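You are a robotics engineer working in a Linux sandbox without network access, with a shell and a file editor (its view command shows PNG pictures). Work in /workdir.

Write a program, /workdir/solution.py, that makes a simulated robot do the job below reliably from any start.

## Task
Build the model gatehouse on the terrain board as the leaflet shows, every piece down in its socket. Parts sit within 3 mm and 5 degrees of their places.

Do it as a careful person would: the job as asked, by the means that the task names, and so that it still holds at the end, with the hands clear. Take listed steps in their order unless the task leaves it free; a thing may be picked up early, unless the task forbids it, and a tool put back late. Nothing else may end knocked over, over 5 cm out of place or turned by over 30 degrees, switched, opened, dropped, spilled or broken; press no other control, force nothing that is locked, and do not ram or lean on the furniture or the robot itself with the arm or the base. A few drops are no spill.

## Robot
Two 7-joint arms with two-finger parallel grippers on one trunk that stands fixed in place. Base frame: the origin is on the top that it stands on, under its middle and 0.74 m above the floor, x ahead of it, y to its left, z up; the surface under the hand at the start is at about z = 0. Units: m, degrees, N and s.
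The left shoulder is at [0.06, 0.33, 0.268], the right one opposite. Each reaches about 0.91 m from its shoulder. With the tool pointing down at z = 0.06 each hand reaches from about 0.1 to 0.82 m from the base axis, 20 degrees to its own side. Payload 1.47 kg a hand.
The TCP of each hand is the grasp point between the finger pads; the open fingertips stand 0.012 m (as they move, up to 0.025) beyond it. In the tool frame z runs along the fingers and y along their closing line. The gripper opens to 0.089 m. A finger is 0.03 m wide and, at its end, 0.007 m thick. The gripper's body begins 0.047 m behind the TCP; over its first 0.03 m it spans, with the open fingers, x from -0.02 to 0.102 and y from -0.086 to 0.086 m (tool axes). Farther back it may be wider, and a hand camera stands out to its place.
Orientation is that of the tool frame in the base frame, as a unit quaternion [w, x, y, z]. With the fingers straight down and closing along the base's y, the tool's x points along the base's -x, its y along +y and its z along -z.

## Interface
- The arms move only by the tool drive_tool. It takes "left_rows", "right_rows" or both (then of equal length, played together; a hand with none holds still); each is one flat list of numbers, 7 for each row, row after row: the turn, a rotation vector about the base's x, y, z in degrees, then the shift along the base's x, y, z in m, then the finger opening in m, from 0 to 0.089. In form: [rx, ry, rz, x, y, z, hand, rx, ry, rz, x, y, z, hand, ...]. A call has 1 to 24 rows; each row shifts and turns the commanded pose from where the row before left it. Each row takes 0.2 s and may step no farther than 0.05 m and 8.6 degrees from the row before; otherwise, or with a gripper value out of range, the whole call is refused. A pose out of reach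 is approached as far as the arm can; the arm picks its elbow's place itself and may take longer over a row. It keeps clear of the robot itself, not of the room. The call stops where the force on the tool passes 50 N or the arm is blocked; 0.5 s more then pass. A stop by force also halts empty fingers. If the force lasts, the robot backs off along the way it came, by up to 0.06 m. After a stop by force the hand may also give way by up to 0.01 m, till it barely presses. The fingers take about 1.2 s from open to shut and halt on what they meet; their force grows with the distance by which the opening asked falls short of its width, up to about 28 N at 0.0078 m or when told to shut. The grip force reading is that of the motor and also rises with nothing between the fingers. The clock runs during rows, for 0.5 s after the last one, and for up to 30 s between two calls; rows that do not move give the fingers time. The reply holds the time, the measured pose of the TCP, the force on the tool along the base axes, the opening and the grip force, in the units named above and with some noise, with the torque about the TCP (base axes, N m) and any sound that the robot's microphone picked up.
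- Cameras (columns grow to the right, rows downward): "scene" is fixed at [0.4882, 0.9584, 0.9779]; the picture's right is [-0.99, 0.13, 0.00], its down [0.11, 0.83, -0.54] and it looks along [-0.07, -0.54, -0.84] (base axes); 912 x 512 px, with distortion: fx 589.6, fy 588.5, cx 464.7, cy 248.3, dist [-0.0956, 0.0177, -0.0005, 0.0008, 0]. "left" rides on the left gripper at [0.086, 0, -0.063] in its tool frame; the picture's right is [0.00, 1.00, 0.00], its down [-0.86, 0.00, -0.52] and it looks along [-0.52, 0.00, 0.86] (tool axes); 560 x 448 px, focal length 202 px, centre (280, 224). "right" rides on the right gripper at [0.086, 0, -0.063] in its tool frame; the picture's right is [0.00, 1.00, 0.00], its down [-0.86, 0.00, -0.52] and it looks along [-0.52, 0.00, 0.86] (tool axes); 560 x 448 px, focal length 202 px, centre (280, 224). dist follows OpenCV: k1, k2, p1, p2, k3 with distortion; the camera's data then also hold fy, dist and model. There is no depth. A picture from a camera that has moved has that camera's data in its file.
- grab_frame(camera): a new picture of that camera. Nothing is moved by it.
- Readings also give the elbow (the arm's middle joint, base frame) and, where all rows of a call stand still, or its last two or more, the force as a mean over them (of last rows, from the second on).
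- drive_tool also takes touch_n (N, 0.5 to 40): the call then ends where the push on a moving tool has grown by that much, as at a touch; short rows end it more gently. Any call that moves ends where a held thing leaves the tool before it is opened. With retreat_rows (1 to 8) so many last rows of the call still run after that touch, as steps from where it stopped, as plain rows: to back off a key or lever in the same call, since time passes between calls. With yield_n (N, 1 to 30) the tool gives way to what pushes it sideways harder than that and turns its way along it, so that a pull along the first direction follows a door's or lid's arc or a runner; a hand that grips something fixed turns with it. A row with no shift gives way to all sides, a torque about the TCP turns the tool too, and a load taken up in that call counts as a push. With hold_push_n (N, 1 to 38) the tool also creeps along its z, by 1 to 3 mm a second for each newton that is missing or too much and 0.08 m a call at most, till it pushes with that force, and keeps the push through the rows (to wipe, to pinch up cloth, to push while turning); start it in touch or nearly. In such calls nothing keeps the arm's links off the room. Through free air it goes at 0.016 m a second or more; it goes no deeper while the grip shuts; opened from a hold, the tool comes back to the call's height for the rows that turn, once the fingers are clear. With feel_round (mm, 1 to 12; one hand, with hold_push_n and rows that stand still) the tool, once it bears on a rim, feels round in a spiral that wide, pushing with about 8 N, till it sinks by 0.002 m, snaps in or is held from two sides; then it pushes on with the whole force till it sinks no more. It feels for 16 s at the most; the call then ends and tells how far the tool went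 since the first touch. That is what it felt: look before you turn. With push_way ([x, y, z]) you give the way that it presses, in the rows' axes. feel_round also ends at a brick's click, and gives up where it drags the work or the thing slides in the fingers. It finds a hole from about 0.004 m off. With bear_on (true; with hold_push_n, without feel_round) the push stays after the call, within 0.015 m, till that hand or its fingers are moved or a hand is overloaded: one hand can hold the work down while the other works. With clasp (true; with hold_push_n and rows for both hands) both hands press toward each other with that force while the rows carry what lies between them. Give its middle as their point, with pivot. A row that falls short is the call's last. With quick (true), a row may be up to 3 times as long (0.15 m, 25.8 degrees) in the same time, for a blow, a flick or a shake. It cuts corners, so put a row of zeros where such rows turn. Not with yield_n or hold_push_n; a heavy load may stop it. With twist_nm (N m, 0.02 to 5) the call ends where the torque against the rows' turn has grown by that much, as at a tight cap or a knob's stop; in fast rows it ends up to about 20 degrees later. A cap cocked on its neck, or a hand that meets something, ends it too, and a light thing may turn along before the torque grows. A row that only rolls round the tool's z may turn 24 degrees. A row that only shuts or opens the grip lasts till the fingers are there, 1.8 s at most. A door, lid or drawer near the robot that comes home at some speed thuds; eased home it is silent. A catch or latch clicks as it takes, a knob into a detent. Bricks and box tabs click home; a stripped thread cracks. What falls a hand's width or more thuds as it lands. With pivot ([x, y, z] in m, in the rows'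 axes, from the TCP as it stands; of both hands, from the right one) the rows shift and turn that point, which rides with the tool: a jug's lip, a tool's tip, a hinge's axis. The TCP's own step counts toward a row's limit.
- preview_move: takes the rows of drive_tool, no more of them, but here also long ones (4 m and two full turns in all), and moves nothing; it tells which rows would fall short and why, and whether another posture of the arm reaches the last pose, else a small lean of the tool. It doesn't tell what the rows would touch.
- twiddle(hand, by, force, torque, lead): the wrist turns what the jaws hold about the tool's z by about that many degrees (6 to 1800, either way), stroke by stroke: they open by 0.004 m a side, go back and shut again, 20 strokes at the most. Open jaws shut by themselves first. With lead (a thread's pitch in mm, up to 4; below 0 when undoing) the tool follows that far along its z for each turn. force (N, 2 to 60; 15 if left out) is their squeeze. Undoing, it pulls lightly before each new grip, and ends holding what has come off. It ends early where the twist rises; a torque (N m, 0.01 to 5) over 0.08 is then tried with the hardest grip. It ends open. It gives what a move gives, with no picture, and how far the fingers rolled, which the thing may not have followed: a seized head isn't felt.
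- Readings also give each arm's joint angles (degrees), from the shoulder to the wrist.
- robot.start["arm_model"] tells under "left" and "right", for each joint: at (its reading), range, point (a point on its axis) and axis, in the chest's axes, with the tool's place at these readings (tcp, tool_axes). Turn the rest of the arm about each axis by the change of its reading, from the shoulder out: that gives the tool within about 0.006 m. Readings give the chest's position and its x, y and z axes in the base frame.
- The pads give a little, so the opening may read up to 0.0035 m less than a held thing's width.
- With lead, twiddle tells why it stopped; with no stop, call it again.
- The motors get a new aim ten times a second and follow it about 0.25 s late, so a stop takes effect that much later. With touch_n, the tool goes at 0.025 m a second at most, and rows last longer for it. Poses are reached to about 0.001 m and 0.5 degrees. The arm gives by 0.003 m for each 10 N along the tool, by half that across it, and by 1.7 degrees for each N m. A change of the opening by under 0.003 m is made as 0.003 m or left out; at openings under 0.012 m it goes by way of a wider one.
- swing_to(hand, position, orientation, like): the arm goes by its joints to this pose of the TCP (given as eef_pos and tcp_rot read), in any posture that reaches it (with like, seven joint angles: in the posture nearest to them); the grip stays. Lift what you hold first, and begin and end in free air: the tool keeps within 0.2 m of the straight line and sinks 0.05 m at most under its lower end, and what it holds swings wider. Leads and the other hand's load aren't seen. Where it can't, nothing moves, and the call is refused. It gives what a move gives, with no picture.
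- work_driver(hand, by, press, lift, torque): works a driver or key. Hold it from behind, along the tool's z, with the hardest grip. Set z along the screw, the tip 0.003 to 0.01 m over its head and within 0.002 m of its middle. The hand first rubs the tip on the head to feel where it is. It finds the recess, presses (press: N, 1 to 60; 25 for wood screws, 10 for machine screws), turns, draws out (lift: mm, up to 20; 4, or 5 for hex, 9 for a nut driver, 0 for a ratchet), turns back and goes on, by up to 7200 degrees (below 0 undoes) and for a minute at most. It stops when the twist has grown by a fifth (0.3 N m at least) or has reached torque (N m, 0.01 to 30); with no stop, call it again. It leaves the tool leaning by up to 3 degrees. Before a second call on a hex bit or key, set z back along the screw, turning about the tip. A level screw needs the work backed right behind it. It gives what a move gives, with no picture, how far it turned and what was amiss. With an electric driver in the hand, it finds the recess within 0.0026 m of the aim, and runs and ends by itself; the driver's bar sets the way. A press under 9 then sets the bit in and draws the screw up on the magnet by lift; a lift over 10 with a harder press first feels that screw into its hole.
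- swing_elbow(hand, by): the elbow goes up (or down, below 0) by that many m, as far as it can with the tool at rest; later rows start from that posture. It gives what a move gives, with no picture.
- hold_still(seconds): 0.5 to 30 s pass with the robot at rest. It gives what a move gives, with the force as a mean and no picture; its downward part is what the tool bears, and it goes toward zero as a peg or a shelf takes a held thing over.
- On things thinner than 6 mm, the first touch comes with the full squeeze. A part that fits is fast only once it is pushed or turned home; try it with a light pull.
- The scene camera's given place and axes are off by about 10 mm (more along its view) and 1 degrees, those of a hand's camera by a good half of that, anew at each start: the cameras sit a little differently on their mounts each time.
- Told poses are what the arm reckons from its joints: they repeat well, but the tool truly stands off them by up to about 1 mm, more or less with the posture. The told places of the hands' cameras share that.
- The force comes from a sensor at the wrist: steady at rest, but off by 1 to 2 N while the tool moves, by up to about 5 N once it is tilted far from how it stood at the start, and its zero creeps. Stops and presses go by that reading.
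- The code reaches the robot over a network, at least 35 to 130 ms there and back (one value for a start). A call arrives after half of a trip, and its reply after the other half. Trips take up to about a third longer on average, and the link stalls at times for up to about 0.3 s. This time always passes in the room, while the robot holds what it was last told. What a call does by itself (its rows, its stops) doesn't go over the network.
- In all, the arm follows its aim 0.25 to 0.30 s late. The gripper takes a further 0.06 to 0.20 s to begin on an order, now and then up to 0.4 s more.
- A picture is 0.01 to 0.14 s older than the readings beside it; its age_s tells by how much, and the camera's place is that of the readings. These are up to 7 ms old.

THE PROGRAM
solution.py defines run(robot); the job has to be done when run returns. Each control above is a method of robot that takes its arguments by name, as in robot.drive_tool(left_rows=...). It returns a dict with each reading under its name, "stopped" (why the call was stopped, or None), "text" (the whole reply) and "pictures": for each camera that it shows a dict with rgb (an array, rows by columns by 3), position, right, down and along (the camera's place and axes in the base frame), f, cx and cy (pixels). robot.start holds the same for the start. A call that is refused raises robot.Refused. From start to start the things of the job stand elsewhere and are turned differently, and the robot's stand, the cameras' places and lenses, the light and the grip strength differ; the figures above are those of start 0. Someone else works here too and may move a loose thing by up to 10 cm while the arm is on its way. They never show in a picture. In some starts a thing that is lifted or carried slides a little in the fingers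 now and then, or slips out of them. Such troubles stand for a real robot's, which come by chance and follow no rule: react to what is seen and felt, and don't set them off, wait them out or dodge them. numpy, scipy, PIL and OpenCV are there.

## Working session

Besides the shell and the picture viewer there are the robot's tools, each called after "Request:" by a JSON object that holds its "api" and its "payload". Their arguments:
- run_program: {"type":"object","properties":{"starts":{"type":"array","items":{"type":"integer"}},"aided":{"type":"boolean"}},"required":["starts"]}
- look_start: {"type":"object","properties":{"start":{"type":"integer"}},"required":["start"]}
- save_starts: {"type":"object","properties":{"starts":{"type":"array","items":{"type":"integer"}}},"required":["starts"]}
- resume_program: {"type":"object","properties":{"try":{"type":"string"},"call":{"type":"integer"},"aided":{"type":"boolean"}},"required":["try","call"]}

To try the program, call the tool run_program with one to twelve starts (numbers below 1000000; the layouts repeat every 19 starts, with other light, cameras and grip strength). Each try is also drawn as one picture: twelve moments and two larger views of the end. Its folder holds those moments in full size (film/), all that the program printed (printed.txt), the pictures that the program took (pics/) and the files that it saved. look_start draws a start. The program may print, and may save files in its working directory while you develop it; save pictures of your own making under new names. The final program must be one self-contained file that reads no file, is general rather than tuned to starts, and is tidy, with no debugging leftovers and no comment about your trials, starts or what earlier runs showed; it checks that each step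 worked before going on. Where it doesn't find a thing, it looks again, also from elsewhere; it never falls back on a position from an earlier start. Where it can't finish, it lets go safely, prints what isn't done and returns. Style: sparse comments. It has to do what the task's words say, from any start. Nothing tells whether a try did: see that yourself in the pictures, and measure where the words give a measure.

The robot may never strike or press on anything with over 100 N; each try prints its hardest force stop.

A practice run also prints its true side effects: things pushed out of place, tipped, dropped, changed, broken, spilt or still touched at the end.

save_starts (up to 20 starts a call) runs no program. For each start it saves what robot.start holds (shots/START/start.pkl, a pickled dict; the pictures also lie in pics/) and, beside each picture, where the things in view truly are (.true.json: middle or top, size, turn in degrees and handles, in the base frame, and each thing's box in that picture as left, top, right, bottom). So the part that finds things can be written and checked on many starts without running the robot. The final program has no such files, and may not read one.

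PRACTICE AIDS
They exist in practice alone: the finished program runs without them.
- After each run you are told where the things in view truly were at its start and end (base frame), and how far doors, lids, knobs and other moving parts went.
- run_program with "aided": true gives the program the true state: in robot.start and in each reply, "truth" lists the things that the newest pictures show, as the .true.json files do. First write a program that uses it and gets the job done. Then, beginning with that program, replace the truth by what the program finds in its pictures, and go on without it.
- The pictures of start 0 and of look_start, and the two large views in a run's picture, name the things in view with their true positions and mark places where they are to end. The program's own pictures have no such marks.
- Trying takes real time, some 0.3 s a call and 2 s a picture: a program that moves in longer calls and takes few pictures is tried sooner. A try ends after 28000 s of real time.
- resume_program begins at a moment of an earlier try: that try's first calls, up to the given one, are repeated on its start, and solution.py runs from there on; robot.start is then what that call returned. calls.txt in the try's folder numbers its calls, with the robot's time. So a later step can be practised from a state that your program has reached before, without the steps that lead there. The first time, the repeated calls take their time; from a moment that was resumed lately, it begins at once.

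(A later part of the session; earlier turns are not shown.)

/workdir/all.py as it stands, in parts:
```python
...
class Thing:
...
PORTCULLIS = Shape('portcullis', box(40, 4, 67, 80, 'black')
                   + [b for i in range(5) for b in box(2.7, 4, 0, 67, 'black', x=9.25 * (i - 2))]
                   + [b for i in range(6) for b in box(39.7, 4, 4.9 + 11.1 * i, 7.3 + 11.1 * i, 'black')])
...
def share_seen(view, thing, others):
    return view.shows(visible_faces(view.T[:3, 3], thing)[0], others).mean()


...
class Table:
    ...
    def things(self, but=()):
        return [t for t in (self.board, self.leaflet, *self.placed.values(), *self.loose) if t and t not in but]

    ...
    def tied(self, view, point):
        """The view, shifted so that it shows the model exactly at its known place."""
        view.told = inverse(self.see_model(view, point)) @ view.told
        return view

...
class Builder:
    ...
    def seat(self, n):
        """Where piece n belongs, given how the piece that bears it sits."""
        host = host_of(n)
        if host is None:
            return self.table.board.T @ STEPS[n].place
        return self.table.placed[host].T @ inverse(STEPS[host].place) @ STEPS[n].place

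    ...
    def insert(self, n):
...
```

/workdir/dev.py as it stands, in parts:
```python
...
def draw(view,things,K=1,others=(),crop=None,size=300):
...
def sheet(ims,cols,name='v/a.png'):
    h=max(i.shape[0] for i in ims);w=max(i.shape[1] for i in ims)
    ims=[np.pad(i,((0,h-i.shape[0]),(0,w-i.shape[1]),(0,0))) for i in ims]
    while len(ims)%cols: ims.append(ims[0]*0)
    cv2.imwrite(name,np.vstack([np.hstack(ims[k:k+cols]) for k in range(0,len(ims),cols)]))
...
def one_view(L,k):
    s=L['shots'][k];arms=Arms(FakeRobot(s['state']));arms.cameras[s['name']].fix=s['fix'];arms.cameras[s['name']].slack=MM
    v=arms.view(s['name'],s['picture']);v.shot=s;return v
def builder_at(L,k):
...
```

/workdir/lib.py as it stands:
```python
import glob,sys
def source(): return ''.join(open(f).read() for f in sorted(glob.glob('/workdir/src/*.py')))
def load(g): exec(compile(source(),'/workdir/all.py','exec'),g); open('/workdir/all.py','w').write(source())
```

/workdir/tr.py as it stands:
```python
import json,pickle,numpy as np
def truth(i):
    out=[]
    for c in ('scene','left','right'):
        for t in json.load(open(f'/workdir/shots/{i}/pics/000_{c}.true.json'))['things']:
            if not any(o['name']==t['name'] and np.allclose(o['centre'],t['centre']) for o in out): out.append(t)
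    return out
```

View /workdir/v/a.png

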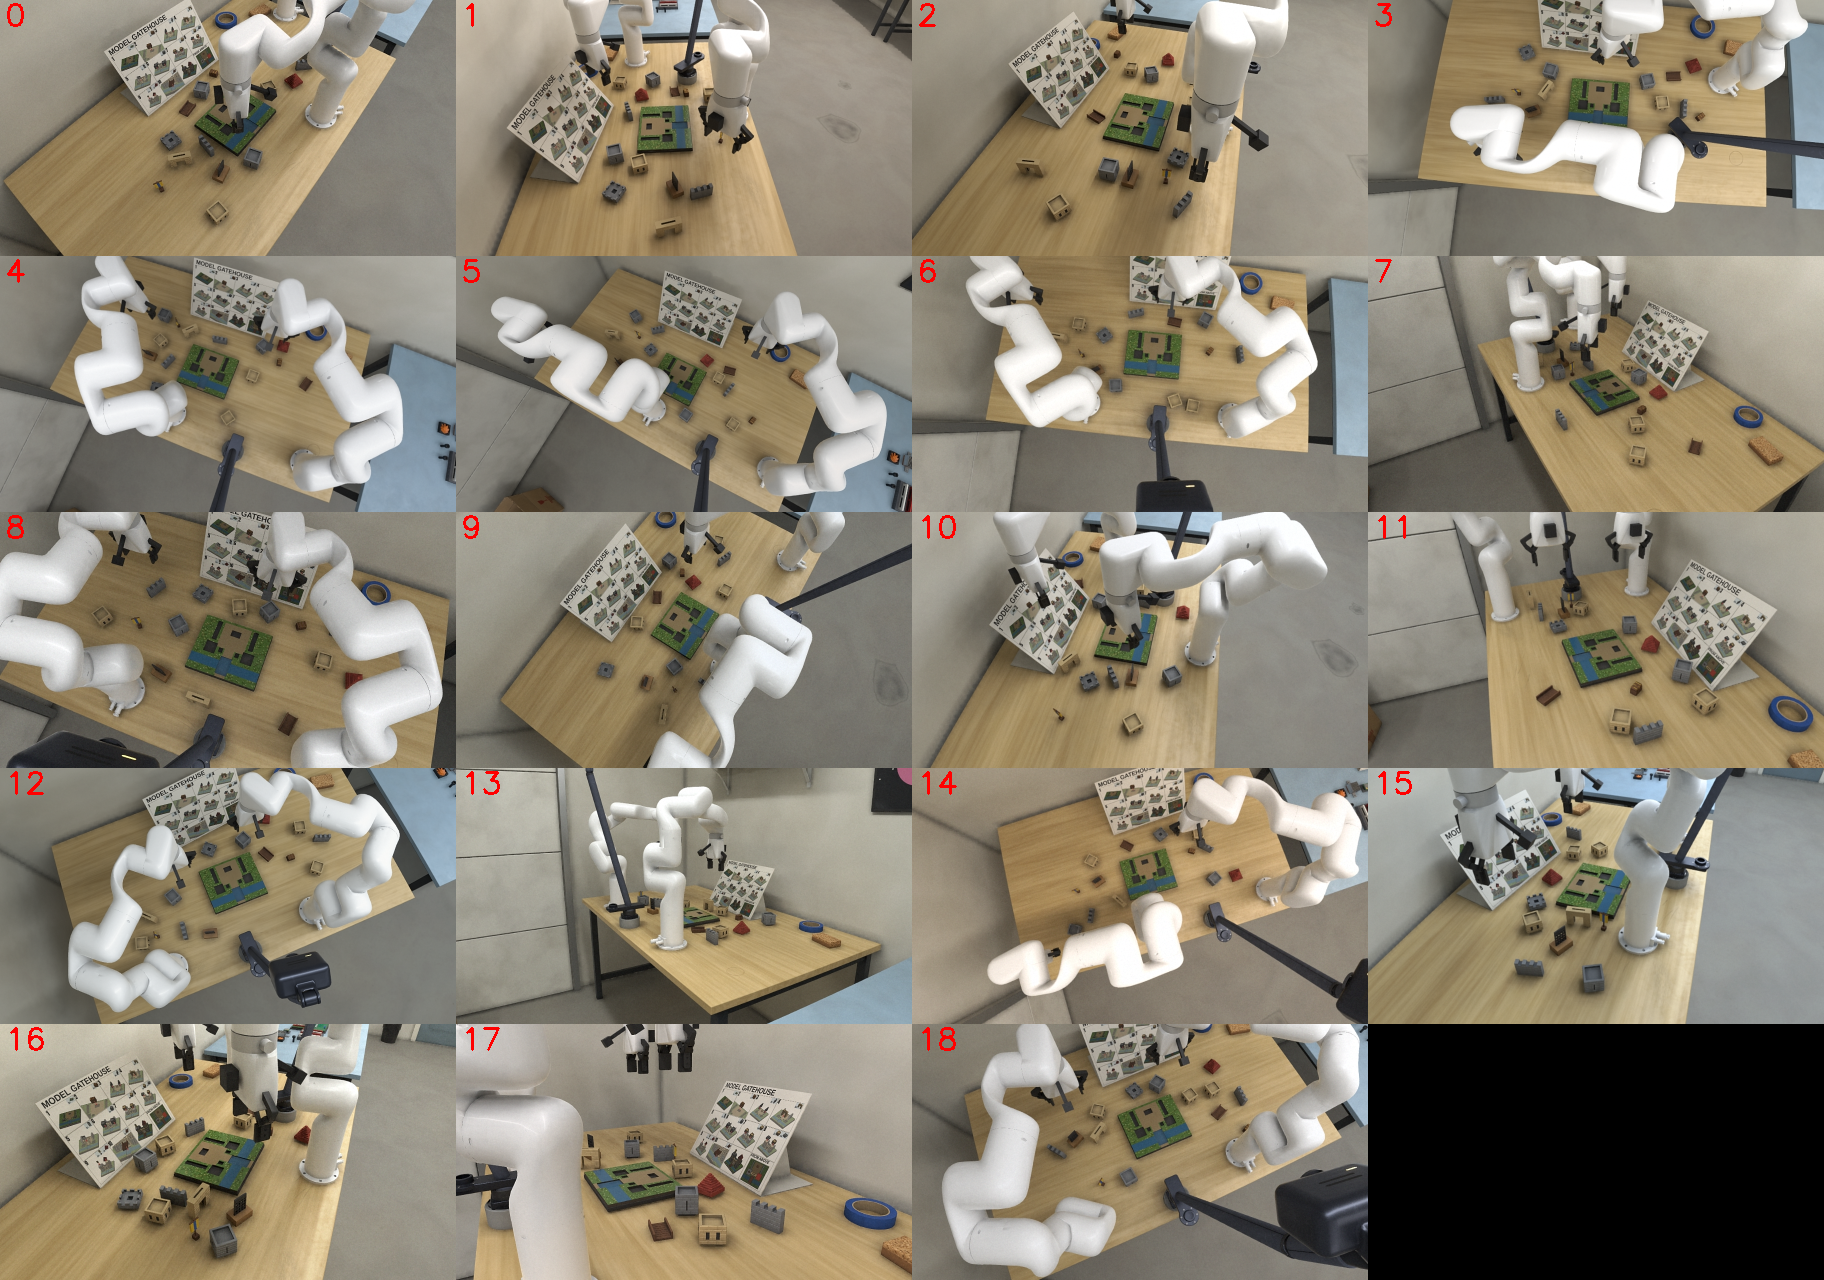

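```bash
cd /workdir && python3 - <<'E'
import cv2,glob,json
f=glob.glob('/workdir/shots/13/pics/*scene.png')[0];im=cv2.imread(f);cv2.imwrite('v/a.png',cv2.resize(im,None,fx=1.7,fy=1.7,interpolation=cv2.INTER_CUBIC));print(open(f[:-3]+'json').read()[:600])
E
python3 - <<'E'
import sys;sys.path.insert(0,'/workdir')
from tr import truth
print([(t['name'],t['centre'],t['yaw']) for t in truth(13) if t['name'] in('terrain board','gatehouse leaflet','masking tape','sanding block')])
for i in range(19):
    T=truth(i);b=[t for t in T if t['name']=='terrain board']
    import numpy as np
    if b: print(i,[(t['name'],round(float(np.hypot(*(np.subtract(t['centre'],b[0]['centre'])[:2]))),2)) for t in T if 'tape' in t['name'] or 'sand' in t['name']],max(round(float(np.hypot(*(np.subtract(t['centre'],b[0]['centre'])[:2]))),2) for t in T if not('tape' in t['name'] or 'sand' in t['name'] or 'leaf' in t['name'])))
E
grep -h "^stock" runs/0{15,17,19,25,30}_*/notes.txt | cut -c1-200
```

```text
{"position": [-0.5511, -1.4646, 0.518], "right": [0.8488, -0.5288, 0.0], "down": [-0.1186, -0.1903, -0.9745], "along": [0.5153, 0.8272, -0.2242], "f": 656.2, "cx": 464.7, "cy": 248.3, "fy": 654.9, "dist": [-0.0956, 0.0177, -0.0005, 0.0008, 0], "model": "radial", "age_s": 0.038}
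[('gatehouse leaflet', [0.673, -0.039, 0.133], -93.0), ('terrain board', [0.315, -0.05, 0.011], -90.0)]
2 [('masking tape', 0.61)] 0.47
3 [] 0.46
6 [] 0.45
7 [] 0.47
8 [] 0.49
9 [] 0.47
10 [] 0.42
11 [] 0.51
12 [] 0.48
13 [] 0.45
14 [] 0.47
15 [] 0.41
16 [] 0.33
17 [] 0.47
18 [] 0.42
stock 15 unknown [([0.1, -0.54], [0.14, 0.08]), ([0.22, -0.52], [0.19, 0.13])]
stock 15 unknown [([0.95, 0.37], [0.12, 0.16]), ([1.04, 0.28], [0.08, 0.05])]
stock 15 unknown [([0.65, -0.6], [0.07, 0.05]), ([0.72, -0.5], [0.13, 0.17])]
stock 15 unknown [([0.62, -0.25], [0.17, 0.13]), ([0.72, -0.1], [0.16, 0.13])]
stock 15 unknown [([0.58, -0.3], [0.17, 0.14]), ([0.67, -0.15], [0.16, 0.14])]
stock 15 unknown [([0.72, -0.37], [0.12, 0.12])]
stock 15 unknown [([0.22, -0.35], [0.14, 0.11]), ([0.37, -0.29], [0.16, 0.12])]
stock 15 unknown [([0.13, -0.47], [0.09, 0.14]), ([0.3, -0.44], [0.15, 0.13])]
stock 15 unknown [([0.08, -0.5], [0.07, 0.06]), ([0.17, -0.45], [0.06, 0.06]), ([0.29, -0.42], [0.16, 0.1])]
stock 15 unknown [([0.58, -0.3], [0.18, 0.13]), ([0.67, -0.15], [0.16, 0.13])]
stock 15 unknown [([1.01, -0.33], [0.14, 0.16]), ([1.05, -0.52], [0.13, 0.19])]
stock 15 unknown [([0.63, -0.36], [0.16, 0.12]), ([0.72, -0.19], [0.15, 0.12])]
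stock 15 unknown [([0.63, -0.67], [0.13, 0.14]), ([0.73, -0.5], [0.17, 0.13])]
stock 15 unknown [([0.63, -0.35], [0.16, 0.1]), ([0.72, -0.2], [0.14, 0.12])]
stock 15 unknown [([0.65, -0.28], [0.11, 0.09])]
stock 15 unknown [([0.62, -0.34], [0.15, 0.13]), ([0.71, -0.19], [0.13, 0.15])]
stock 15 unknown [([0.58, -0.3], [0.17, 0.14]), ([0.67, -0.15], [0.16, 0.14])]
stock 15 unknown [([0.63, -0.56], [0.15, 0.11]), ([0.72, -0.4], [0.15, 0.12])]
stock 15 unknown [([0.12, -0.47], [0.11, 0.17]), ([0.3, -0.44], [0.16, 0.13])]
stock 15 unknown [([0.63, -0.54], [0.11, 0.12]), ([0.72, -0.4], [0.14, 0.12])]
stock 15 unknown [([0.64, -0.66], [0.12, 0.19]), ([0.72, -0.49], [0.12, 0.16])]
stock 15 unknown [([0.66, -0.5], [0.05, 0.05]), ([0.72, -0.4], [0.13, 0.16])]
stock 15 unknown [([0.21, -0.35], [0.14, 0.12]), ([0.37, -0.3], [0.16, 0.13])]
stock 15 unknown [([0.13, -0.48], [0.15, 0.17]), ([0.2, -0.58], [0.05, 0.04]), ([0.33, -0.44], [0.15, 0.12])]
stock 15 unknown [([0.63, -0.56], [0.15, 0.11]), ([0.72, -0.4], [0.12, 0.16])]
stock 15 unknown [([0.64, -0.52], [0.1, 0.1]), ([0.72, -0.4], [0.16, 0.12])]
stock 15 unknown [([0.16, -0.48], [0.14, 0.09]), ([0.31, -0.44], [0.14, 0.15])]
stock 15 unknown [([0.58, -0.69], [0.05, 0.06]), ([0.65, -0.65], [0.1, 0.17]), ([0.73, -0.5], [0.15, 0.13])]
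```

View /workdir/v/a.png

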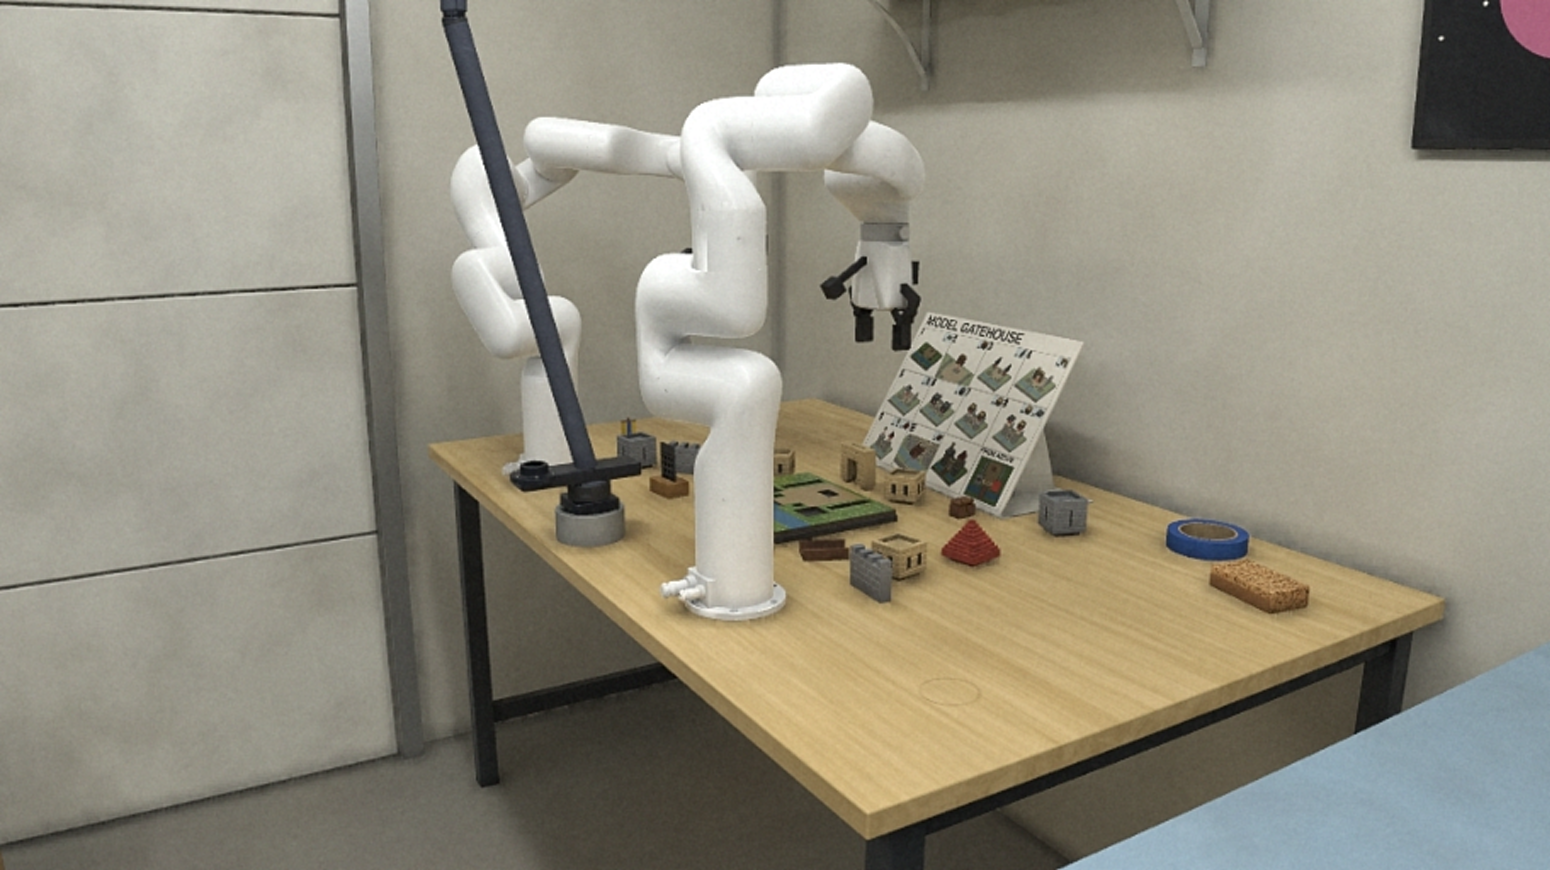

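```bash
cd /workdir && export OMP_NUM_THREADS=1 && cat > t46.py <<'E'
from dev import *
R=pickle.load(open('seat_stats.pkl','rb'))
ab=sorted([r for r in R if r[2]==4 and not r[3]],key=lambda r:-r[4]*r[5]**.5)[:16:2]
pr=sorted([r for r in R if r[2]==4 and r[3]],key=lambda r:r[4]*r[5]**.5)[:8:2]
print(np.percentile([r[5] for r in R if r[2]==4 and not r[3]],[50,80,90,95,100]).round(2),np.percentile([r[5] for r in R if r[2]==4 and r[3]],[0,5,10,50]).round(2))
ims=[]
for run,k,n,_,e,c in ab+pr:
    L=pickle.load(open(f'runs/{run}/log.pkl','rb'));b=builder_at(L,k);t=b.table;v=t.tied(one_view(L,k),t.board.middle);p=t.placed.get(4) or Thing(PORTCULLIS,b.seat(4));o=t.things([p])
    print(run,k,round(e,2),round(c,2),round(share_seen(v,p,o),2));ims.append(draw(v,[p],others=o,crop=p,size=360))
sheet(ims,4)
E
python3 t46.py
```

```text
[0.4  0.55 0.62 0.65 0.71] [0.62 0.71 0.74 0.86]
019_start6 330 0.91 0.68 1.0
015_start12 64 0.9 0.62 0.8
025_start6 116 0.84 0.64 1.0
025_start6 124 0.82 0.65 0.93
025_start6 107 0.83 0.61 0.95
025_start6 63 0.81 0.64 0.93
025_start17 82 0.82 0.6 0.95
017_start9 58 0.82 0.57 0.98
017_start5 85 0.4 0.94 0.53
015_start5 120 0.51 0.78 0.42
019_start5 73 0.53 0.75 0.42
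015_start5 85 0.53 0.78 0.42
```

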